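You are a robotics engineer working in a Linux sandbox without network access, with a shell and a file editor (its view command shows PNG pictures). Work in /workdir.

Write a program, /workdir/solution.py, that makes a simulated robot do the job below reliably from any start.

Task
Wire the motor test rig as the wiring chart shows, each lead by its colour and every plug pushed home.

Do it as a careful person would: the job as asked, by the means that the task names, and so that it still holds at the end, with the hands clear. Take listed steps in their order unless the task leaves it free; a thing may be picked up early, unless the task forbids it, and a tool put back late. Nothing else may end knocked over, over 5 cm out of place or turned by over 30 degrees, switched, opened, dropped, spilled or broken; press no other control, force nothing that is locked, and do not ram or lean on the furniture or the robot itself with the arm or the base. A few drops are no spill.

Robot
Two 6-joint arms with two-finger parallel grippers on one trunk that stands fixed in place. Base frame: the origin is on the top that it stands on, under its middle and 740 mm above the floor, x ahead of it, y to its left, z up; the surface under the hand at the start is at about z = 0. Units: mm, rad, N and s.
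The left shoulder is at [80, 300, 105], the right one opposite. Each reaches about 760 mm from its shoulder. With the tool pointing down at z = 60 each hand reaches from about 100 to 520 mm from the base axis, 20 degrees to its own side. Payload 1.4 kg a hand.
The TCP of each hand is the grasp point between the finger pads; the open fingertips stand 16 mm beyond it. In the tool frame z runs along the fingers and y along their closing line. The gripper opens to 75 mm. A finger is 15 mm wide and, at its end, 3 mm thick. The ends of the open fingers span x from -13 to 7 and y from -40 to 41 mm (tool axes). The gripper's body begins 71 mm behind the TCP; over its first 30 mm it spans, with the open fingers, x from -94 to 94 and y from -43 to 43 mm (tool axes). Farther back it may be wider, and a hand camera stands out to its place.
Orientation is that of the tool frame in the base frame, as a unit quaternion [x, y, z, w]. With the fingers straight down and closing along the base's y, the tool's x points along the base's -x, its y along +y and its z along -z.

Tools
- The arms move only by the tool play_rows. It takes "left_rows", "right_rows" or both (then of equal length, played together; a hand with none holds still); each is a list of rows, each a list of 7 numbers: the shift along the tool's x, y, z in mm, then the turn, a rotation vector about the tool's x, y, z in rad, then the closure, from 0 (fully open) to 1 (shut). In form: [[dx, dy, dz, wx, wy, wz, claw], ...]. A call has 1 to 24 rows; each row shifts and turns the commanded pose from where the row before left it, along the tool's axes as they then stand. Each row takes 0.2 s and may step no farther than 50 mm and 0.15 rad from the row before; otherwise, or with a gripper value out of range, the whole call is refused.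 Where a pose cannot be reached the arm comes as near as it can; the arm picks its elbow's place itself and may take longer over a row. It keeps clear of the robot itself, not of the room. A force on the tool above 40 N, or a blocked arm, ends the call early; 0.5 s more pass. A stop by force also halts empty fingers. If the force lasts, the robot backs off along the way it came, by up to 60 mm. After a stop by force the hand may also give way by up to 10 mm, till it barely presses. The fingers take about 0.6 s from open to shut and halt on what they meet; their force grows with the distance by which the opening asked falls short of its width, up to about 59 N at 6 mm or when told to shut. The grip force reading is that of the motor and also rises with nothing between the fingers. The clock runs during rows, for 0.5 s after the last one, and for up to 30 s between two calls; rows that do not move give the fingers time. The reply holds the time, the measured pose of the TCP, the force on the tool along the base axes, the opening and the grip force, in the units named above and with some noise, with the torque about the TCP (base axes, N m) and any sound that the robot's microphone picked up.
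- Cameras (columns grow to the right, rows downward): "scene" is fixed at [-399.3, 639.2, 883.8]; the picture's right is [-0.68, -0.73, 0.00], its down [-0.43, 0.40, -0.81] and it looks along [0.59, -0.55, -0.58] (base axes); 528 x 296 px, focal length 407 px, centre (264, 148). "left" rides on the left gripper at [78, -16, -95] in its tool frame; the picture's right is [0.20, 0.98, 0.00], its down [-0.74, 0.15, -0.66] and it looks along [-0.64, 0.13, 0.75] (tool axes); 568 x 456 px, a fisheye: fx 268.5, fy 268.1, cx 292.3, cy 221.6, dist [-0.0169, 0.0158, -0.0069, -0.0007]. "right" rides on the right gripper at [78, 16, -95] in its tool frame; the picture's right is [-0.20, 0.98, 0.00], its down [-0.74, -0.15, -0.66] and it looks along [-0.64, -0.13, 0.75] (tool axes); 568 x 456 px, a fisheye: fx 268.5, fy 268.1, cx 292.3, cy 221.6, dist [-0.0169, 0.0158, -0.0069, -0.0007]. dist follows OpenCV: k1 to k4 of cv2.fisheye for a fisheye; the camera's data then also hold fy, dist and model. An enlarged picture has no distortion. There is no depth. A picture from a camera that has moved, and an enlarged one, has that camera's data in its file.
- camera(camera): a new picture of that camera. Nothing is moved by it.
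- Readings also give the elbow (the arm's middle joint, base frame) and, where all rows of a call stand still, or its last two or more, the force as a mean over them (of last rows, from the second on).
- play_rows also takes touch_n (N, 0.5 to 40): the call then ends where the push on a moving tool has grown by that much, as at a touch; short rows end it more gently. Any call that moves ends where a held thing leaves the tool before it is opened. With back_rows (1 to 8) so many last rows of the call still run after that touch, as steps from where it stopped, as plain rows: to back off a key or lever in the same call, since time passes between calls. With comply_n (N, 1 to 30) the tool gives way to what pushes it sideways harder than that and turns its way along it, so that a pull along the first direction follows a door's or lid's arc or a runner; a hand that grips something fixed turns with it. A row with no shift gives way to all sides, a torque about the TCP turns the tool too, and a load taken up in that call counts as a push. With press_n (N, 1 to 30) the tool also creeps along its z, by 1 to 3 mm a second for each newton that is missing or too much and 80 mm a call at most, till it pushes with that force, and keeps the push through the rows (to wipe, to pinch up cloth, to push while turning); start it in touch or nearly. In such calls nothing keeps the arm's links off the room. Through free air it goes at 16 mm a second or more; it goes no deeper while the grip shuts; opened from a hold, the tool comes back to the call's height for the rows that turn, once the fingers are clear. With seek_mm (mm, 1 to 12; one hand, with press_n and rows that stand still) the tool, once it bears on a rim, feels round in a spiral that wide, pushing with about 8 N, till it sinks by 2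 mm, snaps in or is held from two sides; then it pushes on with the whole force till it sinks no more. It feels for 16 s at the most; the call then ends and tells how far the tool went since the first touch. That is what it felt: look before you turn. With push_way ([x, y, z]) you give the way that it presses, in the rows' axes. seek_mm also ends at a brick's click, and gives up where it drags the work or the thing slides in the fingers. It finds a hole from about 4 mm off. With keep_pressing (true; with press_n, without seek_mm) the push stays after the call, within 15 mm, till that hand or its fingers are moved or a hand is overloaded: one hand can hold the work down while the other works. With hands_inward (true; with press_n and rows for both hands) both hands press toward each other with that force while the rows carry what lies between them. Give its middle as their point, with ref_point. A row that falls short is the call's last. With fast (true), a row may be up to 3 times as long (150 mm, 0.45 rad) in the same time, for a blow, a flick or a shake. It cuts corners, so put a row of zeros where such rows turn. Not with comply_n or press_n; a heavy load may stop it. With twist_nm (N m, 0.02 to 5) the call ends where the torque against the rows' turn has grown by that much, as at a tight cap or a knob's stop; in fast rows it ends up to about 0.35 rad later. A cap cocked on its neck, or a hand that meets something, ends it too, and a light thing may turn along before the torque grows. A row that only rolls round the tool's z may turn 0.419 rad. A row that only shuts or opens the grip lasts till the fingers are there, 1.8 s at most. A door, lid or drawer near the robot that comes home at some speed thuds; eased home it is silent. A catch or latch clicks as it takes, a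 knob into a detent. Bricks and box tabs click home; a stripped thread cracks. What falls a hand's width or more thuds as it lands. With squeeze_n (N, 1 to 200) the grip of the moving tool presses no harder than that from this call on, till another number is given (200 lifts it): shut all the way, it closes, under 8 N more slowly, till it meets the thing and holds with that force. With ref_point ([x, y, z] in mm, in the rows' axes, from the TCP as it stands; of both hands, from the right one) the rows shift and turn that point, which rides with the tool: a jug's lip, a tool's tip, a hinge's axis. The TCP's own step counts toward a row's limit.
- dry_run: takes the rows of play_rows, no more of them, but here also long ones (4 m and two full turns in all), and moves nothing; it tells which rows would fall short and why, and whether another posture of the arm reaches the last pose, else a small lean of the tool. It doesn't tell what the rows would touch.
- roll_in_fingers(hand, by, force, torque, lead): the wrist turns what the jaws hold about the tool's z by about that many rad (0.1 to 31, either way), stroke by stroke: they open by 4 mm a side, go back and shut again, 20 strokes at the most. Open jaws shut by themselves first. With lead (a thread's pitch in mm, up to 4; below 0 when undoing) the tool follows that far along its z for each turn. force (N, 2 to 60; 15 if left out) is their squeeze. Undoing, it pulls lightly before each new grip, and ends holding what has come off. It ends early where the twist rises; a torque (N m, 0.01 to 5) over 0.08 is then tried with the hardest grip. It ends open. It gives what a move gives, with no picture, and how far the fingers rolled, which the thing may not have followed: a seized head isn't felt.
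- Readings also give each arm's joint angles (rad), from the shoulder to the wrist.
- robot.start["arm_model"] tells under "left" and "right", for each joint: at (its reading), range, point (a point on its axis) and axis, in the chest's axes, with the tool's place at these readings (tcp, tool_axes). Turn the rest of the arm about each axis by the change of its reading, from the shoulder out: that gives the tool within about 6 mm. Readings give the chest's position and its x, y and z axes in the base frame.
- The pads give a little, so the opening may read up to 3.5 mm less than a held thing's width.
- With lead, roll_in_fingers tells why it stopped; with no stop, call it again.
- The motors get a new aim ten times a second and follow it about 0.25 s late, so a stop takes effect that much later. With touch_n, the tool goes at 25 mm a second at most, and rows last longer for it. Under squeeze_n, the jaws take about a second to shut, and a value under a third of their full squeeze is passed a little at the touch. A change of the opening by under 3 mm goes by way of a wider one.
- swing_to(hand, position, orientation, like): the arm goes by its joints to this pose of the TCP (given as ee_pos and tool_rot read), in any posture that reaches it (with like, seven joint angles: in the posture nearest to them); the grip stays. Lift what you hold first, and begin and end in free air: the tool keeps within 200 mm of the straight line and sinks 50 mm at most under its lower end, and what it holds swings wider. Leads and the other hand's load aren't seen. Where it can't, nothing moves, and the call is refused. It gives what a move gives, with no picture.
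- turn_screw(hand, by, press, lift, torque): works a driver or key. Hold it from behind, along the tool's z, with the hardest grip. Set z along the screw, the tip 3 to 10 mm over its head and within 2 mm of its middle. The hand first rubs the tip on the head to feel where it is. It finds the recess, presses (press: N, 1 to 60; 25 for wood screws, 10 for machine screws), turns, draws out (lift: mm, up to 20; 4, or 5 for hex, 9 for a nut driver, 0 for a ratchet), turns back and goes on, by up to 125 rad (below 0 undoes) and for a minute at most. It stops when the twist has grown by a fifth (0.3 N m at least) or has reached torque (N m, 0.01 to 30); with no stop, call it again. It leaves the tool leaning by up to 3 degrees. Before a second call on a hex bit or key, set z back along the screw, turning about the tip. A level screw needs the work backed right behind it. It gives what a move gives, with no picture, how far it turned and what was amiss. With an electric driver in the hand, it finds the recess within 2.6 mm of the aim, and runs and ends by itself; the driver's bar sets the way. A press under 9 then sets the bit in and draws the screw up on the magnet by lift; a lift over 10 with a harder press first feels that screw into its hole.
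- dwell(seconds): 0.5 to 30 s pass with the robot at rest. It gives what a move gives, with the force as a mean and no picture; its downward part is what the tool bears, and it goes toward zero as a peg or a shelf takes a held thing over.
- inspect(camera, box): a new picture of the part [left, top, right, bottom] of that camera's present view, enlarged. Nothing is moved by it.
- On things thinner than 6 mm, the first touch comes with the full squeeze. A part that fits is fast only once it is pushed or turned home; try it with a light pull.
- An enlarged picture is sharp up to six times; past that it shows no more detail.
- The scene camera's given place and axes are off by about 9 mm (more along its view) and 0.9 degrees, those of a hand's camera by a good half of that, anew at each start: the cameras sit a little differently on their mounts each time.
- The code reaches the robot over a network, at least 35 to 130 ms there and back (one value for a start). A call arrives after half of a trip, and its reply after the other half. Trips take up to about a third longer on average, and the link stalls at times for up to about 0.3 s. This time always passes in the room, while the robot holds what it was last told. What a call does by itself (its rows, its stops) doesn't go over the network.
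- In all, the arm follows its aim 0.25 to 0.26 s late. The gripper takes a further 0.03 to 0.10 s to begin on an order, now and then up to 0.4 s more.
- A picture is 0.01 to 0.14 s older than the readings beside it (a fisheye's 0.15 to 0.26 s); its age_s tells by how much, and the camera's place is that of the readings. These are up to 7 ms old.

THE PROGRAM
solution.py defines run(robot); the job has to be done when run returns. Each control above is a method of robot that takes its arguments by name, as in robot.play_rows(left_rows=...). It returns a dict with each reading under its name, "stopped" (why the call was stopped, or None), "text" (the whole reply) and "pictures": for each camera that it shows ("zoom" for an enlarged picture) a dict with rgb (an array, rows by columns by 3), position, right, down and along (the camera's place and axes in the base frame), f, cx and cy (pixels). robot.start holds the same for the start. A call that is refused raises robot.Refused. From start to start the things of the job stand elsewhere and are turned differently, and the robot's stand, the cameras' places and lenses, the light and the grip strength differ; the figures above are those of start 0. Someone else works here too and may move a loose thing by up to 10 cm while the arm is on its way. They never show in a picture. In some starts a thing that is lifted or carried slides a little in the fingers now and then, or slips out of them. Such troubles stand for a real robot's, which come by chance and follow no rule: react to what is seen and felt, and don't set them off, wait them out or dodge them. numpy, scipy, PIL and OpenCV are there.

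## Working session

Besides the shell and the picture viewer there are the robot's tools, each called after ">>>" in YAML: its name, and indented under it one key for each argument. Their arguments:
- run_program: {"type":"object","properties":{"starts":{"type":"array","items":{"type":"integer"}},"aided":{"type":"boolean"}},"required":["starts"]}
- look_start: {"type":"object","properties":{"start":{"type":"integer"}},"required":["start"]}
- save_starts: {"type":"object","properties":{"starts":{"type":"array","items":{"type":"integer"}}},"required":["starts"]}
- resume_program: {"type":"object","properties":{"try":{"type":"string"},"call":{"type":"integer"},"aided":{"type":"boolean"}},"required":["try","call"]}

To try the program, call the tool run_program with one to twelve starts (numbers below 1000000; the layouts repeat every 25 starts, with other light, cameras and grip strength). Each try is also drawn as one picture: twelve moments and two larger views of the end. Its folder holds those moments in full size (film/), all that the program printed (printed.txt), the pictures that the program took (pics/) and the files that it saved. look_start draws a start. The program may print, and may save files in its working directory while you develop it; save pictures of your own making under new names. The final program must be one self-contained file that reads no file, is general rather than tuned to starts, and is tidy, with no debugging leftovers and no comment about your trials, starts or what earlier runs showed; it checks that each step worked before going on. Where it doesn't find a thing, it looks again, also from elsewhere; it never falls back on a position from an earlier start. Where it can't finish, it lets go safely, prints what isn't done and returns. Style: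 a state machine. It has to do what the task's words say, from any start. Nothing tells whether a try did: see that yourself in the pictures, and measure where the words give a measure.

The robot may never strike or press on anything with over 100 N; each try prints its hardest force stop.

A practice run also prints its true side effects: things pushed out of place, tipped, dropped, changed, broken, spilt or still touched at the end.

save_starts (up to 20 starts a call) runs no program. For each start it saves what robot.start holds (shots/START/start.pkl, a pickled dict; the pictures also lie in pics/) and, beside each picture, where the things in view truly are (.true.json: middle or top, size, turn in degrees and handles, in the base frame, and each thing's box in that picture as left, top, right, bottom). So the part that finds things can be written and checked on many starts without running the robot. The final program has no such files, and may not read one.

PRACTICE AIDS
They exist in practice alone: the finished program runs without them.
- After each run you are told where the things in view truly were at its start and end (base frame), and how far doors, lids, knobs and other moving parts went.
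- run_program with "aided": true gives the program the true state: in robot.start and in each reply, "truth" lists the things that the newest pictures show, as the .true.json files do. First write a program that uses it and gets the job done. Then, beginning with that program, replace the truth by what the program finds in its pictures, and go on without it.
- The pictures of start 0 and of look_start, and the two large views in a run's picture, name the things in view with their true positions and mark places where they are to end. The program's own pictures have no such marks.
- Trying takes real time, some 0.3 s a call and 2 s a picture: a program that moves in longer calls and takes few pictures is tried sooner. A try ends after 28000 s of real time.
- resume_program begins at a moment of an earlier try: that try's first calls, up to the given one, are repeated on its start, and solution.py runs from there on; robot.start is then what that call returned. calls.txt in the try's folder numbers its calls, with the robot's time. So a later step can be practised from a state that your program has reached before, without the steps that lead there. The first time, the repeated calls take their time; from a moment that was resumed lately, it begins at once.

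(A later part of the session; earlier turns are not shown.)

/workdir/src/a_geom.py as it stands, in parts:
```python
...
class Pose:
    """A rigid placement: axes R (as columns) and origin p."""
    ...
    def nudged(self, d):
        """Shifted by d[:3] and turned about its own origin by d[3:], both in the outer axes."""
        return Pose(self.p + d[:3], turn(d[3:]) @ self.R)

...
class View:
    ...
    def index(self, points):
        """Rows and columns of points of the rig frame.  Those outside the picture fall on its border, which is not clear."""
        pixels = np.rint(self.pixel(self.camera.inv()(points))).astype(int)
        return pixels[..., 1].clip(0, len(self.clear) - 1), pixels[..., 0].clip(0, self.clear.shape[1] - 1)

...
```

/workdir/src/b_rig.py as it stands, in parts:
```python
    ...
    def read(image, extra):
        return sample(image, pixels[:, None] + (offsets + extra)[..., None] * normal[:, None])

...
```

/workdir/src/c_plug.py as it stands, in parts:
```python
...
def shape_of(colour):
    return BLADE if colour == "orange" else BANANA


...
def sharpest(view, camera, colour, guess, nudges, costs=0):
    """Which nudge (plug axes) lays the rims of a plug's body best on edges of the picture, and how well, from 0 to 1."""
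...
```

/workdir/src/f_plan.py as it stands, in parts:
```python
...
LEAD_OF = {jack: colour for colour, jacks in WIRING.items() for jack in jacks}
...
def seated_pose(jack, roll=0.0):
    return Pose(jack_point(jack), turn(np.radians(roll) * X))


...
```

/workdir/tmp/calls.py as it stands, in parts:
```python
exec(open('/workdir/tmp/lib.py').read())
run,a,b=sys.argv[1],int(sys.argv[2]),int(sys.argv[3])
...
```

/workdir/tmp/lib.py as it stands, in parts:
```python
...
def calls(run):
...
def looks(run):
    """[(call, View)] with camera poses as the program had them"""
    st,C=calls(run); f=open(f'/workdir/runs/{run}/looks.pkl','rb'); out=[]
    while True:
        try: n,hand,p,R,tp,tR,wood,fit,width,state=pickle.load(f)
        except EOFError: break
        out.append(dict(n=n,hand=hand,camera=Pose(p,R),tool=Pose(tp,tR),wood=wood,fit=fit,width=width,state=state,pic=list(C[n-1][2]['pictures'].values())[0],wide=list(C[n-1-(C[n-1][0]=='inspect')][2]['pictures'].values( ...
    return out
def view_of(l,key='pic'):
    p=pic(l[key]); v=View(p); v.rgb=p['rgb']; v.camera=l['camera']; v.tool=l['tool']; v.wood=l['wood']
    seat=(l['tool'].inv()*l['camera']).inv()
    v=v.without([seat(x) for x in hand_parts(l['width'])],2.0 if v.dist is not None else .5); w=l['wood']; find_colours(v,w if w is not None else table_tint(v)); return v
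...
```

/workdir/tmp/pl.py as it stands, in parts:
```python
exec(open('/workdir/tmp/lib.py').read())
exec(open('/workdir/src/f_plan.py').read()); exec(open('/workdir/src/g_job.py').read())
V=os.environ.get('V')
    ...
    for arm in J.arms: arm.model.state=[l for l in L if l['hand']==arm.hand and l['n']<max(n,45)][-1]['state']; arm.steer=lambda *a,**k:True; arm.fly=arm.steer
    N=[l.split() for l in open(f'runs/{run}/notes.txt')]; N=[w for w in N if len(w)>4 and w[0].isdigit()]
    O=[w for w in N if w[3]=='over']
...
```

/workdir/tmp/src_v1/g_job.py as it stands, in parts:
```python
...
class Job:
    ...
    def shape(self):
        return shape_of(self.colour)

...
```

View /workdir/tmp/a.png

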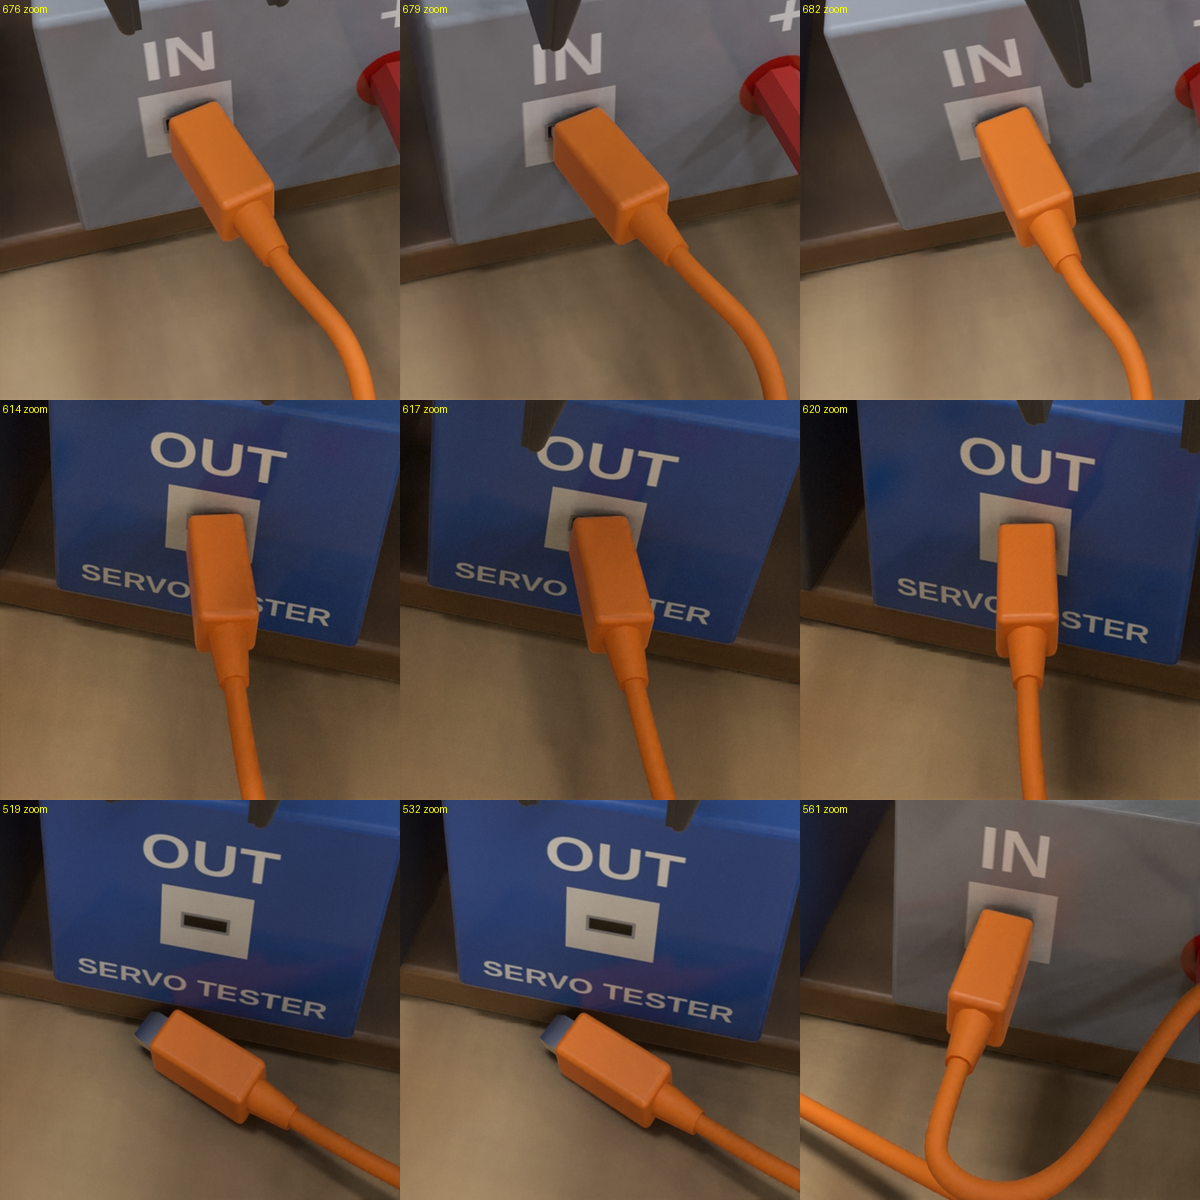

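```bash
cd /workdir; cat > tmp/gap.py <<'E'
exec(open('/workdir/tmp/lib.py').read()); exec(open('/workdir/src/f_plan.py').read())
import re,glob
def fit(view,jack):
    colour=LEAD_OF[jack]; shape=shape_of(colour)
    x,y,yaw=np.mgrid[-13:2.5:0.15,-1.5:1.6:0.5,-0.42:0.43:0.035].reshape(3,-1)
    nudge,score=sharpest(view,view.camera,colour,seated_pose(jack),np.c_[x,y,0*x,0*x,0*x,yaw],0.008*np.abs(x)+0.2*np.abs(yaw))
    body=(seated_pose(jack)*Pose().nudged(nudge))(np.outer(np.arange(3-shape.body,0,2),X))
    return nudge,score,view.masks[colour][view.index(body)].mean()
for k in sys.argv[1:]:
    run=f'017_start{k}'; L={l['n']:l for l in looks(run)}; seen=set()
    for line in open(f'runs/{run}/notes.txt'):
        m=re.match(r'(\d+) \S+ . seated (\w+ \S+) (\[.*\]) (\S+)',line)
        if not m: continue
        t=time.time(); v=view_of(L[int(m[1])]); n,s,own=fit(v,m[2])
        flag = abs(n[5])>0.02 or s<0.68 or own<0.9 or n[0]<-0.7 or float(m[4])<0.6
        if flag: print(k,m[1],m[2],'old',m[3],m[4],'new',n[:2],round(np.degrees(n[5])),round(s,2),'own',round(float(own),2),round(time.time()-t,1))
E
(python3 tmp/gap.py 0 1 2 3 4 5 > tmp/g1.txt &  python3 tmp/gap.py 6 7 8 9 10 11 > tmp/g2.txt; wait); cat tmp/g1.txt tmp/g2.txt
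```

```text
0 110 motor 3 old [0.2 0.5] 0.73 new [ 0.2 -0.5] -2 0.76 own 1.0 0.6
0 278 supply - old [0.65 0.  ] 0.75 new [0.5 0.5] 2 0.78 own 0.92 0.4
0 317 supply + old [0.05 0.  ] 0.71 new [ 0.05 -1.  ] -2 0.73 own 1.0 0.4
0 562 motor 1 old [0.05 0.  ] 0.71 new [0.05 0.5 ] 2 0.73 own 1.0 0.4
0 669 motor 2 old [-0.25  0.  ] 0.68 new [-0.1 -0.5] -2 0.73 own 1.0 0.4
0 678 motor 1 old [-0.25  0.  ] 0.7 new [-0.1  0.5] 2 0.75 own 1.0 0.5
0 734 motor 1 old [0.05 0.  ] 0.68 new [-0.25 -0.5 ] -2 0.7 own 1.0 0.4
0 849 controller C old [-1.3  0. ] 0.73 new [-1.3  0. ] 0 0.73 own 1.0 0.4
0 855 motor 2 old [-0.1  0. ] 0.67 new [ 0.05 -0.5 ] -2 0.71 own 1.0 0.4
0 861 controller C old [-1.45  0.  ] 0.73 new [-1.45  0.  ] 0 0.73 own 1.0 0.4
0 878 controller C old [-0.1  0. ] 0.68 new [-0.1 -0.5] -2 0.7 own 1.0 0.5
0 887 controller - old [0.05 0.  ] 0.75 new [0.05 1.  ] 2 0.77 own 0.99 0.5
0 890 controller + old [0.35 0.  ] 0.72 new [ 0.35 -0.5 ] -2 0.76 own 1.0 0.4
0 902 supply - old [ 0.2 -0.5] 0.76 new [ 0.05 -1.  ] -2 0.77 own 0.92 0.5
0 905 supply + old [-0.1  0. ] 0.72 new [-0.25 -1.  ] -2 0.75 own 1.0 0.4
1 106 motor 3 old [0.2 0.5] 0.74 new [ 0.05 -0.5 ] -2 0.76 own 1.0 0.4
1 147 controller B old [0.05 0.  ] 0.75 new [ 0.2 -0.5] -2 0.77 own 1.0 0.4
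1 225 controller C old [0.2 0. ] 0.71 new [ 0.35 -0.5 ] -2 0.75 own 1.0 0.5
1 264 controller A old [0.05 0.  ] 0.71 new [0.05 0.5 ] 2 0.74 own 1.0 0.4
1 446 controller - old [0.2 0. ] 0.76 new [0.2 0.5] 2 0.78 own 0.93 0.4
1 527 controller + old [0.2 0.5] 0.73 new [ 0.2 -0.5] -2 0.77 own 1.0 0.4
1 649 motor 1 old [-0.1  0. ] 0.7 new [-0.1 -0.5] -2 0.72 own 1.0 0.3
1 652 motor 3 old [0.05 0.5 ] 0.73 new [0.05 0.  ] -2 0.75 own 1.0 0.3
1 655 motor 2 old [-0.25  0.  ] 0.69 new [-0.25 -0.5 ] -2 0.72 own 1.0 0.3
1 658 motor 1 old [-0.1  0. ] 0.7 new [ 0.05 -0.5 ] -2 0.73 own 1.0 0.3
1 661 controller C old [0.05 0.  ] 0.7 new [ 0.2 -0.5] -2 0.74 own 1.0 0.3
1 664 controller B old [-0.1  0. ] 0.74 new [-0.1  1. ] 4 0.77 own 1.0 0.3
1 667 controller A old [-0.1  0. ] 0.71 new [-0.1  0.5] 2 0.73 own 1.0 0.3
1 670 controller - old [0.05 0.5 ] 0.75 new [0.05 0.5 ] 2 0.77 own 1.0 0.3
1 673 controller + old [-0.1  0.5] 0.76 new [-0.1 -0.5] -2 0.79 own 1.0 0.3
1 676 controller IN old [-1.6 -1. ] 0.46 new [-2.2 -1.5] 14 0.76 own 1.0 0.4
1 679 controller IN old [-1.75 -1.  ] 0.43 new [-2.35 -1.  ] 16 0.74 own 1.0 0.4
1 682 controller IN old [-1.15 -0.5 ] 0.45 new [-2.2 -1.5] 14 0.78 own 1.0 0.4
1 694 supply + old [ 0.2 -0.5] 0.69 new [0.35 0.5 ] 2 0.7 own 1.0 0.3
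1 700 controller IN old [-1.45 -1.  ] 0.43 new [-2.2 -1.5] 14 0.76 own 1.0 0.4
1 703 controller IN old [-2.05 -1.  ] 0.43 new [-2.2 -1.5] 14 0.74 own 1.0 0.4
1 706 controller IN old [-0.7 -1. ] 0.43 new [-2.5 -0.5] 16 0.79 own 1.0 0.4
1 727 controller IN old [-1.3 -1. ] 0.43 new [-2.2 -1.5] 14 0.76 own 1.0 0.4
1 730 controller IN old [-1.75 -1.  ] 0.43 new [-2.2 -1.5] 14 0.74 own 1.0 0.6
1 733 controller IN old [-1. -1.] 0.44 new [-2.35 -0.5 ] 16 0.78 own 1.0 0.5
1 754 controller IN old [-2.35 -1.  ] 0.44 new [-2.35 -1.5 ] 14 0.76 own 1.0 0.5
1 757 controller IN old [-2.05 -1.  ] 0.43 new [-2.2 -1.5] 14 0.74 own 1.0 0.5
1 760 controller IN old [-1. -1.] 0.43 new [-2.35 -1.5 ] 14 0.79 own 1.0 0.5
1 781 controller IN old [-1.75 -0.5 ] 0.45 new [-2.2 -1.5] 14 0.76 own 1.0 0.5
1 784 controller IN old [-1.75 -1.  ] 0.43 new [-2.2 -1.5] 14 0.74 own 1.0 0.5
1 787 controller IN old [-0.85 -0.5 ] 0.44 new [-2.2 -1.5] 14 0.78 own 1.0 0.4
1 808 controller IN old [-1.9 -1. ] 0.46 new [-2.35 -1.5 ] 14 0.76 own 1.0 0.4
1 811 controller IN old [-1.9 -1. ] 0.44 new [-2.2 -1.5] 14 0.74 own 1.0 0.4
1 814 controller IN old [-1. -1.] 0.43 new [-2.2 -1.5] 14 0.78 own 1.0 0.4
1 835 controller IN old [-1.15 -0.5 ] 0.43 new [-2.2 -1.5] 14 0.76 own 1.0 0.5
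1 838 controller IN old [-1.9 -1. ] 0.43 new [-2.2 -1.5] 14 0.74 own 1.0 0.4
1 841 controller IN old [-1.  -0.5] 0.45 new [-2.35 -1.5 ] 14 0.8 own 1.0 0.4
2 134 controller - old [0.35 0.5 ] 0.78 new [0.35 0.5 ] 2 0.79 own 0.93 0.3
2 172 controller + old [0.05 0.5 ] 0.73 new [ 0.05 -0.5 ] -2 0.77 own 1.0 0.3
2 222 supply + old [0.05 0.  ] 0.7 new [ 0.2 -0.5] -2 0.74 own 1.0 0.3
2 521 motor 1 old [0.05 0.  ] 0.74 new [ 0.2 -0.5] -2 0.76 own 1.0 0.3
2 560 controller C old [0.2 0. ] 0.68 new [ 0.2 -0.5] -2 0.73 own 1.0 0.3
2 602 motor 2 old [0.5 0. ] 0.7 new [ 0.2 -0.5] -2 0.73 own 1.0 0.3
2 658 controller B old [2.45 1.  ] 0.23 new [2.45 1.5 ] 0 0.23 own 0.0 0.3
2 661 controller B old [2.45 1.  ] 0.24 new [2.45 1.5 ] 2 0.26 own 0.0 0.3
2 664 controller B old [-3.55  1.  ] 0.22 new [-3.25  1.5 ] 0 0.21 own 0.0 0.3
2 685 controller B old [2.45 1.  ] 0.24 new [2.45 1.  ] 0 0.24 own 0.0 0.3
2 688 controller B old [2.45 1.  ] 0.24 new [2.45 1.5 ] 0 0.26 own 0.0 0.3
2 691 controller B old [-3.55 -0.5 ] 0.22 new [-3.55 -0.5 ] 0 0.22 own 0.0 0.3
2 718 controller B old [2.45 1.  ] 0.23 new [2.45 1.5 ] 0 0.23 own 0.0 0.3
2 721 controller B old [2.45 1.  ] 0.26 new [2.45 1.5 ] 0 0.27 own 0.0 0.3
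2 724 controller B old [-3.4  1. ] 0.21 new [-3.4  1. ] 0 0.21 own 0.0 0.3
2 745 controller + old [0.05 0.5 ] 0.74 new [ 0.05 -0.5 ] -2 0.76 own 1.0 0.3
2 800 controller + old [0.05 0.  ] 0.73 new [0.2 0.5] 2 0.76 own 1.0 0.4
2 837 controller B old [0.5 0. ] 0.73 new [-0.1  0.5] 2 0.76 own 1.0 0.3
2 849 controller C old [-0.1  0. ] 0.69 new [ 0.05 -0.5 ] -2 0.76 own 1.0 0.3
2 852 controller B old [-0.25  0.  ] 0.73 new [ 0.05 -0.5 ] -2 0.77 own 1.0 0.3
2 858 controller - old [-0.25  0.5 ] 0.75 new [-0.4  1. ] 2 0.79 own 0.93 0.3
2 861 controller + old [0.2 0.5] 0.75 new [ 0.2 -0.5] -2 0.78 own 1.0 0.2
2 864 controller IN old [-1.6  1. ] 0.49 new [-1.75  1.5 ] -6 0.78 own 1.0 0.4
2 867 controller IN old [-2.2  1. ] 0.5 new [-1.9  1.5] -6 0.79 own 1.0 0.4
2 870 controller IN old [-2.5  1. ] 0.49 new [-2.5  1. ] -8 0.8 own 1.0 0.4
2 873 tester OUT old [-1.15 -1.  ] 0.77 new [-1.3  0.5] 4 0.81 own 1.0 0.4
2 888 controller IN old [-1.9  0.5] 0.49 new [-1.9  1.5] -6 0.79 own 1.0 0.3
2 891 controller IN old [-2.05  1.  ] 0.49 new [-1.9  1.5] -6 0.78 own 1.0 0.4
2 894 controller IN old [-2.2  1. ] 0.48 new [-2.5  1.5] -6 0.79 own 1.0 0.4
2 915 controller IN old [-2.05  1.  ] 0.51 new [-1.9  1.5] -6 0.81 own 1.0 0.3
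2 942 controller IN old [-2.05  1.  ] 0.51 new [-1.75  1.5 ] -6 0.82 own 1.0 0.3
2 959 controller IN old [-1.15  0.5 ] 0.84 new [-1.15  0.5 ] 0 0.84 own 1.0 0.3
3 86 controller A old [0.05 0.5 ] 0.71 new [0.05 0.5 ] 2 0.74 own 1.0 0.2
3 200 motor 2 old [0.2 0. ] 0.72 new [ 0.2 -0.5] -2 0.73 own 1.0 0.2
3 305 motor 3 old [0.2 0.5] 0.71 new [-0.25  0.5 ] 2 0.73 own 1.0 0.4
3 344 controller + old [0.2 0.5] 0.75 new [ 0.05 -0.5 ] -2 0.78 own 1.0 0.3
3 604 controller C old [0.2 0.5] 0.71 new [ 0.2 -0.5] -2 0.73 own 1.0 0.3
3 607 motor 3 old [-0.25  0.5 ] 0.73 new [-0.1  0. ] -2 0.75 own 1.0 0.3
3 610 motor 2 old [0.05 0.  ] 0.71 new [0.05 0.5 ] 2 0.73 own 1.0 0.3
3 613 motor 1 old [-0.25  0.  ] 0.73 new [-0.1  0.5] 2 0.77 own 1.0 0.2
3 616 controller C old [0.2 0. ] 0.72 new [ 0.05 -0.5 ] -2 0.75 own 1.0 0.3
3 619 controller B old [0.05 0.  ] 0.72 new [-0.1  0.5] 2 0.77 own 1.0 0.3
3 622 controller A old [-0.4  0. ] 0.75 new [-0.25  0.5 ] 2 0.78 own 1.0 0.3
3 628 controller + old [-0.25  0.  ] 0.75 new [-0.4  1. ] 2 0.76 own 1.0 0.3
4 98 motor 3 old [0.5 0. ] 0.73 new [ 0.05 -0.5 ] -2 0.75 own 1.0 0.3
4 139 controller B old [0.2 0. ] 0.74 new [-0.4  0.5] 2 0.76 own 1.0 0.3
4 176 controller A old [0.05 0.  ] 0.72 new [0.05 0.5 ] 2 0.76 own 1.0 0.3
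4 284 tester OUT old [-0.7  0.5] 0.76 new [-0.7  0.5] 0 0.76 own 1.0 0.4
4 510 controller + old [0.35 0.  ] 0.81 new [0.35 0.  ] 0 0.81 own 0.67 0.3
4 513 supply + old [0.05 0.  ] 0.75 new [0.05 0.  ] 2 0.76 own 1.0 0.3
4 516 supply - old [ 0.05 -0.5 ] 0.77 new [0.2 0. ] 2 0.78 own 1.0 0.4
4 519 tester OUT old [-4.6 -1. ] 0.56 new [-4.45  0.5 ] 2 0.59 own 0.18 0.6
4 532 tester OUT old [-3.7 -1. ] 0.56 new [-3.85  0.  ] 2 0.57 own 0.18 0.5
4 545 tester OUT old [-4. -1.] 0.55 new [-4.   0.5] 2 0.58 own 0.18 0.5
4 558 tester OUT old [-4. -1.] 0.56 new [-4.   0.5] 2 0.59 own 0.18 0.5
4 561 controller IN old [-3.85  1.  ] 0.64 new [-3.25  0.5 ] -4 0.86 own 1.0 0.5
4 579 tester OUT old [-3.4 -1. ] 0.47 new [-4.  0.] 4 0.57 own 0.19 0.5
4 582 tester OUT old [-4.  1.] 0.57 new [-4.  1.] 0 0.57 own 0.27 0.5
4 591 controller + old [0.05 0.  ] 0.73 new [0.05 0.5 ] 2 0.76 own 0.75 0.3
4 594 controller - old [0.65 0.  ] 0.73 new [0.05 0.5 ] 2 0.76 own 1.0 0.4
4 597 controller A old [0.2 0. ] 0.72 new [0.05 0.5 ] 2 0.78 own 1.0 0.4
4 600 controller B old [0.35 0.  ] 0.74 new [-0.25  0.5 ] 2 0.76 own 1.0 0.3
4 606 motor 3 old [-0.1  0.5] 0.73 new [0.05 0.  ] -2 0.76 own 1.0 0.4
4 719 motor 2 old [-0.1  0. ] 0.69 new [-0.1  0.5] 2 0.72 own 1.0 0.3
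4 780 controller C old [0.05 0.  ] 0.69 new [ 0.05 -0.5 ] -2 0.71 own 1.0 0.4
4 783 motor 3 old [-0.25  0.5 ] 0.72 new [-0.1  0. ] -2 0.76 own 1.0 0.4
4 786 motor 2 old [-0.1  0. ] 0.68 new [0.05 0.5 ] 2 0.72 own 1.0 0.4
4 792 controller C old [0.05 0.  ] 0.69 new [-0.1 -0.5] -2 0.72 own 1.0 0.4
4 798 controller A old [0.2 0. ] 0.75 new [0.2 0.5] 2 0.78 own 1.0 0.4
4 804 controller + old [0.05 0.  ] 0.73 new [-0.1  0.5] 2 0.76 own 0.74 0.5
4 813 tester OUT old [-3.55 -1.  ] 0.53 new [-3.55  0.5 ] 4 0.58 own 0.16 0.6
4 816 supply - old [ 0.2 -0.5] 0.78 new [0.35 0.  ] 2 0.79 own 1.0 0.6
5 85 motor 2 old [0.05 0.  ] 0.7 new [ 0.35 -0.5 ] -2 0.74 own 1.0 0.6
5 123 controller C old [0.2 0. ] 0.68 new [0.2 0.5] 2 0.72 own 1.0 0.5
5 163 motor 3 old [0.2 0.5] 0.75 new [ 0.2 -0.5] -2 0.76 own 1.0 0.5
5 206 controller B old [0.05 0.  ] 0.74 new [ 0.2 -0.5] -2 0.77 own 1.0 0.5
5 333 controller - old [0.8 0. ] 0.77 new [0.5 0.5] 2 0.78 own 0.94 0.4
5 372 supply - old [0.35 0.  ] 0.74 new [0.35 0.5 ] 2 0.8 own 0.99 0.4
5 457 motor 1 old [0.05 0.  ] 0.73 new [0.05 0.5 ] 2 0.74 own 1.0 0.5
5 512 tester OUT old [-3.25  0.5 ] 0.27 new [-3.25  0.5 ] 0 0.27 own 0.09 0.6
5 515 tester OUT old [-3.85 -0.5 ] 0.28 new [-3.85 -0.5 ] 0 0.28 own 0.0 0.6
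5 518 tester OUT old [-4.3 -0.5] 0.31 new [-4.3 -0.5] 0 0.31 own 0.03 0.6
5 521 controller IN old [-1.15 -1.  ] 0.66 new [-1.15  0.  ] 4 0.84 own 1.0 0.5
5 527 controller - old [0.05 1.  ] 0.78 new [-0.1  0. ] -2 0.81 own 0.9 0.4
5 533 controller B old [-0.1  0. ] 0.74 new [0.05 0.5 ] 2 0.77 own 1.0 0.5
5 536 controller C old [0.05 0.  ] 0.68 new [ 0.2 -0.5] -2 0.74 own 1.0 0.4
5 542 motor 2 old [-0.1  0. ] 0.69 new [ 0.05 -0.5 ] -2 0.74 own 1.0 0.5
5 545 motor 3 old [-0.1  0.5] 0.73 new [-0.1 -0.5] -2 0.75 own 1.0 0.4
5 551 tester OUT old [-2.95  0.5 ] 0.27 new [-2.95  0.5 ] 0 0.27 own 0.0 0.6
5 554 tester OUT old [-3.55 -0.5 ] 0.27 new [-3.55 -0.5 ] 0 0.27 own 0.0 0.9
5 557 tester OUT old [-4.15 -0.5 ] 0.29 new [-4.15 -0.5 ] 0 0.29 own 0.0 0.6
5 659 controller A old [0.05 0.5 ] 0.73 new [0.05 0.5 ] 2 0.76 own 1.0 0.3
5 702 supply + old [0.05 0.  ] 0.74 new [ 0.05 -1.  ] -2 0.75 own 1.0 0.5
5 711 controller IN old [-0.7 -1. ] 0.7 new [-0.7  0. ] 4 0.86 own 1.0 0.6
5 717 controller - old [-0.1  0.5] 0.79 new [-0.1  0. ] -2 0.81 own 0.89 0.4
5 723 controller A old [-0.1  0. ] 0.73 new [0.05 0.5 ] 2 0.75 own 1.0 0.3
5 726 controller B old [-0.1  0. ] 0.72 new [-0.1  0.5] 2 0.76 own 1.0 0.6
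5 729 controller C old [0.05 0.  ] 0.7 new [ 0.05 -0.5 ] -2 0.73 own 1.0 0.6
5 732 motor 1 old [-0.1  0. ] 0.71 new [ 0.05 -0.5 ] -2 0.73 own 1.0 0.4
5 735 motor 2 old [-0.4  0.5] 0.68 new [-0.4 -0.5] -2 0.71 own 1.0 0.4
5 738 motor 3 old [-0.25  0.5 ] 0.72 new [0.35 0.  ] -2 0.76 own 1.0 0.4
6 115 controller + old [0.35 0.5 ] 0.74 new [ 0.2 -0.5] -2 0.75 own 1.0 0.5
6 271 motor 2 old [0.05 0.  ] 0.68 new [ 0.2 -0.5] -2 0.73 own 1.0 0.4
6 311 controller C old [0.2 0. ] 0.68 new [ 0.2 -0.5] -2 0.69 own 1.0 0.4
6 351 controller A old [0.05 0.  ] 0.67 new [ 0.05 -0.5 ] -2 0.69 own 1.0 0.4
6 397 supply - old [0.5 0. ] 0.76 new [ 0.2 -0.5] -2 0.77 own 0.93 0.4
6 533 motor 3 old [-0.1  0.5] 0.73 new [0.05 0.  ] -2 0.77 own 1.0 0.4
6 585 motor 3 old [0.05 0.  ] 0.72 new [ 0.05 -0.5 ] -2 0.75 own 1.0 0.4
6 651 motor 3 old [0.5 0. ] 0.74 new [ 0.05 -0.5 ] -2 0.76 own 1.0 0.5
6 654 motor 2 old [0.05 0.  ] 0.67 new [ 0.05 -0.5 ] -2 0.72 own 1.0 0.4
6 660 controller C old [-0.1  0.5] 0.66 new [-0.1 -0.5] -2 0.69 own 1.0 0.4
6 663 controller B old [-0.1  0. ] 0.72 new [-0.1  1. ] 4 0.75 own 1.0 0.5
6 666 controller A old [0.05 0.5 ] 0.69 new [ 0.05 -0.5 ] -2 0.71 own 1.0 0.4
6 669 controller - old [0.05 1.  ] 0.73 new [0.05 0.  ] -2 0.77 own 0.93 0.4
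6 672 controller + old [-0.25  0.  ] 0.74 new [-0.1  0.5] 2 0.75 own 1.0 0.4
7 79 motor 2 old [0.35 0.5 ] 0.73 new [ 0.35 -0.5 ] -2 0.74 own 1.0 0.4
7 116 controller C old [0.5 0.5] 0.71 new [ 0.5 -0.5] -2 0.73 own 1.0 0.4
7 266 motor 3 old [0.35 0.5 ] 0.75 new [ 0.2 -0.5] -2 0.77 own 1.0 0.4
7 307 controller B old [0.35 0.  ] 0.76 new [0.05 0.5 ] 2 0.77 own 1.0 0.4
7 347 controller A old [0.05 0.5 ] 0.74 new [0.05 0.5 ] 2 0.76 own 1.0 0.4
7 399 motor 1 old [0.05 0.  ] 0.75 new [ 0.2 -0.5] -2 0.77 own 1.0 0.4
7 442 supply + old [0.5 0. ] 0.73 new [0.2 0.5] 2 0.76 own 1.0 0.4
7 534 controller - old [0.2 0.5] 0.75 new [0.2 0.5] 2 0.79 own 1.0 0.5
7 611 supply - old [0.2 0. ] 0.79 new [0.35 0.5 ] 2 0.79 own 0.93 0.3
7 614 tester OUT old [-1.75 -1.  ] 0.38 new [-1.75 -0.5 ] 16 0.75 own 1.0 0.4
7 617 tester OUT old [-2.65 -1.  ] 0.42 new [-2.5 -0.5] 16 0.73 own 1.0 0.4
7 620 tester OUT old [-2.65 -1.  ] 0.44 new [-3.1 -1. ] 16 0.81 own 1.0 0.4
7 626 controller IN old [-1.3 -0.5] 0.41 new [-1.45 -0.5 ] 12 0.73 own 1.0 0.4
7 629 controller IN old [-1.6 -1. ] 0.46 new [-1.75 -0.5 ] 12 0.77 own 1.0 0.5
7 632 controller IN old [-1.75 -1.  ] 0.46 new [-1.45 -0.5 ] 12 0.78 own 1.0 0.5
7 635 controller + old [0.05 0.5 ] 0.74 new [0.2 0. ] -2 0.76 own 1.0 0.4
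7 641 controller A old [-0.25  0.  ] 0.74 new [-0.25  0.  ] 2 0.77 own 1.0 0.3
7 644 controller B old [-0.25  0.  ] 0.75 new [ 0.05 -0.5 ] -2 0.77 own 1.0 0.3
7 647 controller C old [-0.1  0. ] 0.72 new [ 0.05 -0.5 ] -2 0.76 own 1.0 0.3
7 650 motor 1 old [-0.1  0. ] 0.73 new [-0.1  0.5] 2 0.76 own 1.0 0.3
7 653 motor 2 old [-0.1  0. ] 0.7 new [ 0.05 -0.5 ] -2 0.73 own 1.0 0.3
7 656 motor 3 old [0.05 0.5 ] 0.75 new [ 0.05 -0.5 ] -2 0.76 own 1.0 0.3
7 659 tester OUT old [-1.75 -1.  ] 0.41 new [-1.9 -0.5] 16 0.74 own 1.0 0.5
7 662 tester OUT old [-1.75 -1.  ] 0.42 new [-1.6 -1. ] 16 0.72 own 1.0 0.5
7 665 tester OUT old [-2.5 -1. ] 0.43 new [-2.2 -1. ] 16 0.78 own 1.0 0.5
7 668 controller IN old [-1.6 -0.5] 0.42 new [-1.75  0.  ] 14 0.77 own 1.0 0.5
7 671 controller IN old [-1.6 -1. ] 0.46 new [-1.6 -0.5] 12 0.77 own 1.0 0.5
7 674 controller IN old [-1.6 -0.5] 0.44 new [-1.45 -0.5 ] 12 0.8 own 1.0 0.5
7 695 tester OUT old [-1.9 -1. ] 0.41 new [-1.45 -1.5 ] 14 0.7 own 1.0 0.5
7 698 tester OUT old [-1.75 -1.  ] 0.42 new [-1.6 -1. ] 16 0.71 own 1.0 0.5
7 701 tester OUT old [-3.1 -1. ] 0.43 new [-2.2 -1. ] 16 0.78 own 1.0 0.4
7 704 controller IN old [-1.45 -0.5 ] 0.42 new [-1.45 -0.5 ] 12 0.74 own 1.0 0.4
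7 707 controller IN old [-1.75 -1.  ] 0.45 new [-2.35 -0.5 ] 12 0.77 own 1.0 0.4
7 710 controller IN old [-1.6 -1. ] 0.45 new [-1.45 -0.5 ] 12 0.82 own 1.0 0.4
7 737 tester OUT old [-1.6 -1. ] 0.41 new [-1.75 -0.5 ] 16 0.73 own 1.0 0.5
7 740 tester OUT old [-1.6 -1. ] 0.43 new [-1.6 -1. ] 16 0.72 own 1.0 0.4
7 743 tester OUT old [-2.5 -1. ] 0.42 new [-2.2 -1. ] 16 0.78 own 1.0 0.4
7 746 controller IN old [-1.45 -0.5 ] 0.43 new [-1.45 -0.5 ] 12 0.74 own 1.0 0.4
7 749 controller IN old [-1.75 -0.5 ] 0.45 new [-1.75 -0.5 ] 12 0.77 own 1.0 0.4
7 752 controller IN old [-1.6 -1. ] 0.43 new [-1.45 -0.5 ] 12 0.79 own 1.0 0.3
7 773 tester OUT old [-1.75 -1.  ] 0.42 new [-2.05  0.  ] 18 0.73 own 1.0 0.4
7 776 tester OUT old [-1.75 -1.  ] 0.42 new [-1.45 -1.  ] 16 0.72 own 1.0 0.4
7 779 tester OUT old [-2.5 -1. ] 0.41 new [-2.2 -1. ] 16 0.79 own 1.0 0.4
7 782 controller IN old [-1.3 -0.5] 0.41 new [-1.45 -0.5 ] 12 0.73 own 1.0 0.4
7 785 controller IN old [-1.9 -1. ] 0.46 new [-1.9  0. ] 14 0.77 own 1.0 0.4
7 788 controller IN old [-1.45 -1.  ] 0.44 new [-1.3 -0.5] 12 0.81 own 1.0 0.4
7 809 tester OUT old [-1.45 -1.  ] 0.43 new [-1.45 -1.  ] 16 0.71 own 1.0 0.4
7 812 tester OUT old [-1.6 -1. ] 0.43 new [-1.6 -1. ] 16 0.72 own 1.0 0.4
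7 815 tester OUT old [-1.6 -1. ] 0.43 new [-2.2 -1. ] 16 0.77 own 1.0 0.5
7 818 controller IN old [-1.6 -1. ] 0.43 new [-1.6 -0.5] 12 0.75 own 1.0 0.5
7 821 controller IN old [-1.9 -1. ] 0.47 new [-1.75  0.  ] 14 0.77 own 1.0 0.5
7 824 controller IN old [-1.45 -1.  ] 0.46 new [-1.45 -0.5 ] 12 0.81 own 1.0 0.5
7 851 tester OUT old [-1.6 -1. ] 0.41 new [-1.45 -1.5 ] 14 0.7 own 1.0 0.5
7 854 tester OUT old [-1.75 -1.  ] 0.43 new [-1.6 -1. ] 16 0.71 own 1.0 0.4
7 857 tester OUT old [-2.35 -0.5 ] 0.45 new [-2.2 -1. ] 16 0.78 own 1.0 0.4
7 860 controller IN old [-1.75 -1.  ] 0.43 new [-1.45 -0.5 ] 12 0.77 own 1.0 0.4
7 863 controller IN old [-1.75 -0.5 ] 0.44 new [-1.9  0. ] 14 0.77 own 1.0 0.3
7 866 controller IN old [-1.75 -1.  ] 0.45 new [-1.45 -0.5 ] 12 0.8 own 1.0 0.4
8 324 supply - old [0.5 0. ] 0.78 new [0.5 0.5] 2 0.79 own 0.92 0.3
8 364 supply + old [0.5 0. ] 0.72 new [ 0.05 -0.5 ] -2 0.73 own 1.0 0.3
8 405 controller C old [0.35 0.5 ] 0.67 new [ 0.35 -0.5 ] -2 0.7 own 1.0 0.3
8 443 controller A old [0.35 0.  ] 0.68 new [-0.1  0.5] 2 0.72 own 1.0 0.3
8 509 motor 1 old [0.05 0.  ] 0.73 new [0.05 1.5 ] 4 0.74 own 1.0 0.3
8 549 motor 2 old [0.35 0.  ] 0.69 new [-0.1  0.5] 2 0.7 own 1.0 0.2
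8 623 supply + old [0.05 0.  ] 0.71 new [0.05 0.  ] 2 0.72 own 1.0 0.3
8 626 supply - old [-0.55 -0.5 ] 0.75 new [-0.25  0.  ] 2 0.79 own 0.92 0.3
8 629 tester OUT old [-3.25  0.  ] 0.3 new [-3.25  0.  ] 0 0.3 own 0.01 0.4
8 632 tester OUT old [-4.75 -0.5 ] 0.35 new [-4.75 -0.5 ] 0 0.35 own 0.0 0.4
8 635 tester OUT old [-2.5  0. ] 0.31 new [-2.5  0. ] 0 0.31 own 0.0 0.3
8 638 controller IN old [-0.85 -1.  ] 0.63 new [-0.85  0.  ] 4 0.87 own 1.0 0.3
8 644 controller + old [0.05 0.5 ] 0.72 new [0.05 0.5 ] 2 0.74 own 1.0 0.2
8 656 controller C old [-0.4  0. ] 0.67 new [-0.7 -0.5] -2 0.7 own 1.0 0.3
8 671 tester OUT old [-4.  0.] 0.28 new [-4.  0.] 0 0.28 own 0.0 0.5
8 674 tester OUT old [-4.3 -0.5] 0.27 new [-4.3 -0.5] 0 0.27 own 0.0 0.5
8 677 tester OUT old [-4.3 -0.5] 0.31 new [-4.3 -0.5] 0 0.31 own 0.08 0.4
8 799 supply + old [0.8 0. ] 0.73 new [0.8 0.5] 2 0.76 own 1.0 0.3
8 805 tester OUT old [-1.6  0. ] 0.86 new [-1.6  0. ] 0 0.86 own 1.0 0.3
8 825 controller IN old [-1.45 -1.  ] 0.81 new [-1.6 -0.5] 2 0.87 own 1.0 0.4
8 842 controller IN old [-0.85  0.  ] 0.87 new [-0.85  0.  ] 0 0.87 own 1.0 0.4
8 851 controller - old [-0.7  0.5] 0.77 new [-0.7  0.5] 0 0.77 own 0.94 0.3
8 854 controller A old [ 0.05 -0.5 ] 0.74 new [0.05 0.5 ] 2 0.75 own 1.0 0.3
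8 857 controller B old [ 0.35 -0.5 ] 0.75 new [-0.1  1. ] 4 0.77 own 1.0 0.3
8 860 controller C old [-0.1  0.5] 0.66 new [-0.1 -0.5] -2 0.69 own 1.0 0.4
8 863 motor 1 old [0.05 0.  ] 0.73 new [0.05 0.  ] 2 0.74 own 1.0 0.4
9 249 controller - old [0.05 0.  ] 0.76 new [0.35 0.5 ] 2 0.78 own 1.0 0.3
9 292 controller A old [-0.1  0.5] 0.73 new [-0.1  0.5] 2 0.75 own 1.0 0.4
9 330 motor 2 old [0.2 0. ] 0.7 new [ 0.2 -0.5] -2 0.73 own 1.0 0.4
9 415 controller + old [0.05 0.5 ] 0.77 new [ 0.05 -0.5 ] -2 0.79 own 1.0 0.3
9 498 motor 1 old [0.5 0. ] 0.7 new [0.05 0.5 ] 2 0.72 own 1.0 0.4
9 536 controller C old [0.05 0.5 ] 0.68 new [ 0.05 -0.5 ] -2 0.72 own 1.0 0.4
9 539 motor 3 old [-0.25  0.5 ] 0.75 new [0.05 0.  ] -2 0.77 own 1.0 0.4
9 542 motor 2 old [-0.1  0.5] 0.67 new [-0.1  0.5] 2 0.71 own 1.0 0.4
9 545 motor 1 old [-0.1  0. ] 0.69 new [-0.25  0.5 ] 2 0.75 own 1.0 0.4
9 548 controller C old [0.05 0.  ] 0.69 new [ 0.2 -0.5] -2 0.72 own 1.0 0.3
9 554 controller A old [-0.1  0. ] 0.76 new [0.05 0.5 ] 2 0.77 own 1.0 0.4
9 575 supply + old [0.2 0. ] 0.77 new [0.05 0.  ] 2 0.78 own 1.0 0.4
10 83 controller A old [0.2 0. ] 0.72 new [0.2 0. ] 2 0.73 own 1.0 0.3
10 120 motor 2 old [0.2 0. ] 0.69 new [ 0.2 -0.5] -2 0.7 own 1.0 0.4
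10 157 motor 1 old [0.05 0.  ] 0.7 new [-0.4  0.5] 2 0.71 own 1.0 0.5
10 274 controller + old [0.2 0. ] 0.74 new [ 0.2 -0.5] -2 0.77 own 1.0 0.3
10 315 supply + old [0.35 0.  ] 0.75 new [0.35 0.  ] 2 0.78 own 1.0 0.4
10 514 motor 3 old [0.65 0.  ] 0.72 new [ 0.05 -0.5 ] -2 0.75 own 1.0 0.4
10 556 controller B old [0.05 0.  ] 0.75 new [0.2 0.5] 2 0.77 own 1.0 0.4
10 596 motor 3 old [0.05 0.5 ] 0.72 new [ 0.05 -0.5 ] -2 0.74 own 1.0 0.5
10 599 motor 2 old [-0.1  0. ] 0.67 new [ 0.05 -0.5 ] -2 0.72 own 1.0 0.4
10 602 motor 1 old [-0.25  0.  ] 0.68 new [-0.4  0.5] 2 0.73 own 1.0 0.6
10 605 controller C old [0.2 0. ] 0.72 new [ 0.35 -0.5 ] -2 0.73 own 1.0 0.4
10 608 controller B old [-0.1  0. ] 0.75 new [0.05 0.5 ] 2 0.77 own 1.0 0.4
10 611 controller A old [-0.1  0. ] 0.72 new [-0.1  0. ] 2 0.74 own 1.0 0.6
10 617 controller + old [0.05 0.  ] 0.75 new [0.2 0.5] 2 0.76 own 1.0 0.5
10 620 controller IN old [-1.3 -1. ] 0.57 new [-0.4 -0.5] 4 0.74 own 1.0 0.6
10 649 supply + old [-0.55 -0.5 ] 0.75 new [-0.4  0. ] 2 0.77 own 1.0 0.4
11 81 motor 3 old [0.05 0.  ] 0.73 new [0.35 0.5 ] 2 0.76 own 1.0 0.5
11 122 controller B old [-0.1  0. ] 0.73 new [-0.1  1. ] 2 0.74 own 1.0 0.5
11 161 motor 2 old [0.05 0.  ] 0.69 new [0.2 0.5] 2 0.73 own 1.0 0.3
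11 201 controller C old [0.2 0. ] 0.7 new [0.35 0.5 ] 2 0.74 own 1.0 0.3
11 332 supply + old [ 0.2 -0.5] 0.76 new [0.2 0. ] 2 0.77 own 1.0 0.5
11 417 controller - old [0.8 0. ] 0.76 new [0.35 0.5 ] 2 0.79 own 0.99 0.5
11 479 controller + old [0.35 0.  ] 0.76 new [0.2 0.5] 2 0.78 own 1.0 0.4
11 568 controller A old [-0.1  0. ] 0.73 new [-0.25  0.5 ] 2 0.78 own 1.0 0.4
11 577 motor 3 old [0.05 0.  ] 0.73 new [0.05 1.  ] 2 0.75 own 1.0 0.4
11 630 motor 1 old [0.05 0.  ] 0.71 new [0.05 0.  ] 2 0.74 own 1.0 0.5
11 668 motor 3 old [-0.1  0. ] 0.73 new [ 0.05 -0.5 ] -2 0.76 own 1.0 0.4
11 671 motor 3 old [0.05 0.5 ] 0.73 new [ 0.05 -0.5 ] -2 0.76 own 1.0 0.4
11 674 motor 2 old [0.05 0.  ] 0.7 new [0.05 0.5 ] 2 0.72 own 1.0 0.5
11 677 motor 1 old [-0.25  0.  ] 0.71 new [-0.25  0.5 ] 2 0.75 own 1.0 0.5
11 680 controller C old [0.2 0. ] 0.7 new [0.05 0.5 ] 2 0.74 own 1.0 0.5
11 683 controller B old [0.05 0.  ] 0.74 new [-0.25  0.5 ] 2 0.77 own 1.0 0.4
11 686 controller A old [-0.25  0.5 ] 0.73 new [-0.25  0.5 ] 2 0.77 own 1.0 0.4
11 704 supply - old [ 0.05 -0.5 ] 0.76 new [0.05 0.5 ] 2 0.77 own 0.93 0.5
```

```bash
cd /workdir; awk '$1>=942' runs/017_start2/notes.txt | cut -c1-170 | head -24; echo; awk '$1>=800 && $1<=845' runs/017_start8/notes.txt | cut -c1-170; echo; awk '$1>=620 && $1<=640' runs/017_start10/notes.txt | cut -c1-170; ls runs/017_start2
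```

```text
942 1229s r seated controller IN [-2.05  1.  ] 0.51 123 
942 1229s r STATE push_again blue controller IN 
949 1237s r took [-0.77  0.39 -0.04  0.05  0.08  0.08] 10.8 
949 1237s r push 7 short 1.3 [ 1.28  0.39 -0.04  0.05  0.08  0.08] [-1.0, -0.1, -0.2] False 
950 1240s r push 11 short -2.1 [-2.09  1.16 -0.92  0.3   0.75  0.03] [-5.6, 1.4, 2.6] False 
951 1242s r push 16 short -3.6 [-3.58  1.35 -1.41  0.41  0.89  0.07] [-12.2, 1.2, 2.4] False 
952 1244s r push 20 short -4.8 [-4.76  1.35 -1.8   0.45  1.22  0.32] [-21.4, -2.8, 0.7] False 
952 1244s r pushed [-4.76  1.35 -1.8   0.45  1.22  0.32] [-21.4, -2.8, 0.7] False 
955 1251s r STATE inspect blue controller IN 
959 1254s r seated controller IN [-1.15  0.5 ] 0.84 116 

802 1010s l seated supply - [-0.1 -0.5] 0.81 92 
805 1012s l seated tester OUT [-1.6  0. ] 0.86 92 
805 1012s l STATE push_again orange tester OUT 
812 1020s l took [-0.13 -0.29 -0.25 -0.01  0.04  0.19] 10.9 
812 1020s l push 7 short 1.5 [ 1.47 -0.29 -0.25 -0.01  0.04  0.19] [-2.2, 2.2, -0.1] False 
813 1022s l push 11 short -0.9 [-0.94 -1.77 -0.99 -0.66  0.62  0.  ] [-3.6, -2.3, 4.3] False 
814 1024s l push 16 short -2.4 [-2.37 -1.51 -1.38 -0.78  0.87 -0.39] [-12.7, 1.4, 1.8] False 
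815 1026s l push 20 short -3.5 [-3.47 -2.1  -1.7  -0.56  1.09 -0.32] [-20.2, 2.3, 2.1] False 
815 1026s l pushed [-3.47 -2.1  -1.7  -0.56  1.09 -0.32] [-20.2, 2.3, 2.1] False 
818 1033s l STATE inspect orange tester OUT 
822 1036s l seated tester OUT [-0.4  0. ] 0.85 103 
825 1038s l seated controller IN [-1.45 -1.  ] 0.81 133 
825 1038s l STATE push_again orange controller IN 
832 1045s l took [ 0.76 -0.72  0.61 -0.21 -0.13 -0.04] 10.9 
832 1045s l push 7 short 2.2 [ 2.21 -0.72  0.61 -0.21 -0.13 -0.04] [-2.0, 1.0, 0.8] False 
833 1048s l push 11 short -0.5 [-0.52 -1.81 -0.36 -0.56  0.23 -0.02] [-5.6, -0.7, 0.8] False 
834 1050s l push 16 short -1.7 [-1.71 -2.44 -0.42 -0.45  0.59  0.02] [-10.5, -1.7, 2.9] False 
835 1052s l push 20 short -3.2 [-3.22 -2.32 -1.2  -0.63  0.95 -0.15] [-19.8, 4.4, -1.0] False 
835 1052s l pushed [-3.22 -2.32 -1.2  -0.63  0.95 -0.15] [-19.8, 4.4, -1.0] False 
838 1058s l STATE inspect orange controller IN 
842 1061s l seated controller IN [-0.85  0.  ] 0.87 151 

620 774s r seated controller IN [-1.3 -1. ] 0.57 102 
620 774s r STATE push_again black controller IN 
627 782s r took [-0.28  0.93  1.08 -0.06 -0.09 -0.36] 10.8 
627 782s r push 7 short 1.0 [ 1.02  0.93  1.08 -0.06 -0.09 -0.36] [1.8, 1.7, 2.4] False 
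628 784s r push 11 short -1.6 [-1.61  1.71 -0.04  0.18  0.28  0.06] [-10.7, -3.0, -2.5] False 
629 786s r push 16 short -2.7 [-2.72  2.08 -0.4   0.14  0.64  0.16] [-13.5, -3.9, -1.3] False 
630 788s r push 20 short -4.2 [-4.15  2.83 -0.58  0.01  1.21  0.58] [-18.5, -2.1, 3.3] False 
630 788s r pushed [-4.15  2.83 -0.58  0.01  1.21  0.58] [-18.5, -2.1, 3.3] False 
633 795s r STATE inspect black controller IN 
637 798s r seated controller IN [-0.25  0.5 ] 0.79 107 
640 799s r seated tester OUT [-0.1  0. ] 0.81 121 
calls.pkl
calls.txt
film
film.png
looks.pkl
notes.txt
pics
printed.txt
solution.py
```

```bash
cd /workdir; ls runs/017_start2/film; cat runs/017_start2/printed.txt | head; python3 - <<'E'
exec(open('/workdir/tmp/lib.py').read())
for run in ('017_start2','017_start8','017_start4','017_start5'):
    st,C=calls(run)
    print(run,len(C))
    for i,c in enumerate(C):
        if isinstance(c[2],str): continue
        t=c[2].get('truth')
        if t and i>len(C)-(260 if run!='017_start2' else 200):
            o=[x for x in t if 'orange' in json.dumps(x)]
            s=str([(x.get('name'),x.get('middle'),x.get('turn')) for x in o])
            if o and s!=globals().get('last'): print(i+1,s[:230]); last=s
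E
```

```text
00_0s.png
01_32s.png
02_93s.png
03_139s.png
04_199s.png
05_287s.png
06_445s.png
07_608s.png
08_754s.png
09_885s.png
10_1089s.png
11_1259s.png
017_start2 961
763 [('orange lead', None, None), ('orange plug', None, None), ('orange plug', None, None)]
765 [('orange lead', None, None), ('orange plug', None, None)]
767 [('orange lead', None, None), ('orange plug', None, None), ('orange plug', None, None)]
776 [('orange lead', None, None), ('orange plug', None, None)]
782 [('orange lead', None, None), ('orange plug', None, None), ('orange plug', None, None)]
824 [('orange lead', None, None), ('orange plug', None, None)]
836 [('orange lead', None, None), ('orange plug', None, None), ('orange plug', None, None)]
839 [('orange lead', None, None), ('orange plug', None, None)]
848 [('orange lead', None, None), ('orange plug', None, None), ('orange plug', None, None)]
017_start8 871
017_start4 821
017_start5 740
```

```bash
cd /workdir; python3 - <<'E'
exec(open('/workdir/tmp/lib.py').read())
st,C=calls('017_start2')
print([x for x in C[958][2]['truth'] if 'orange' in x['name']][:2])
E
```

```text
[{'name': 'orange lead', 'centre': [353.0, -36.0, 26.0], 'corners': [[342.0, -81.0, 4.0], [411.0, -73.0, 45.0], [410.0, 16.0, 45.0], [318.0, -9.0, 22.0]], 'top_z': 45.0}, {'name': 'orange plug', 'centre': [430.0, 17.0, 46.0], 'size': [12.0, 12.0, 42.0], 'yaw': -87.0, 'tilt': 91, 'foot_top_z': [39.0, 52.0]}]
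```

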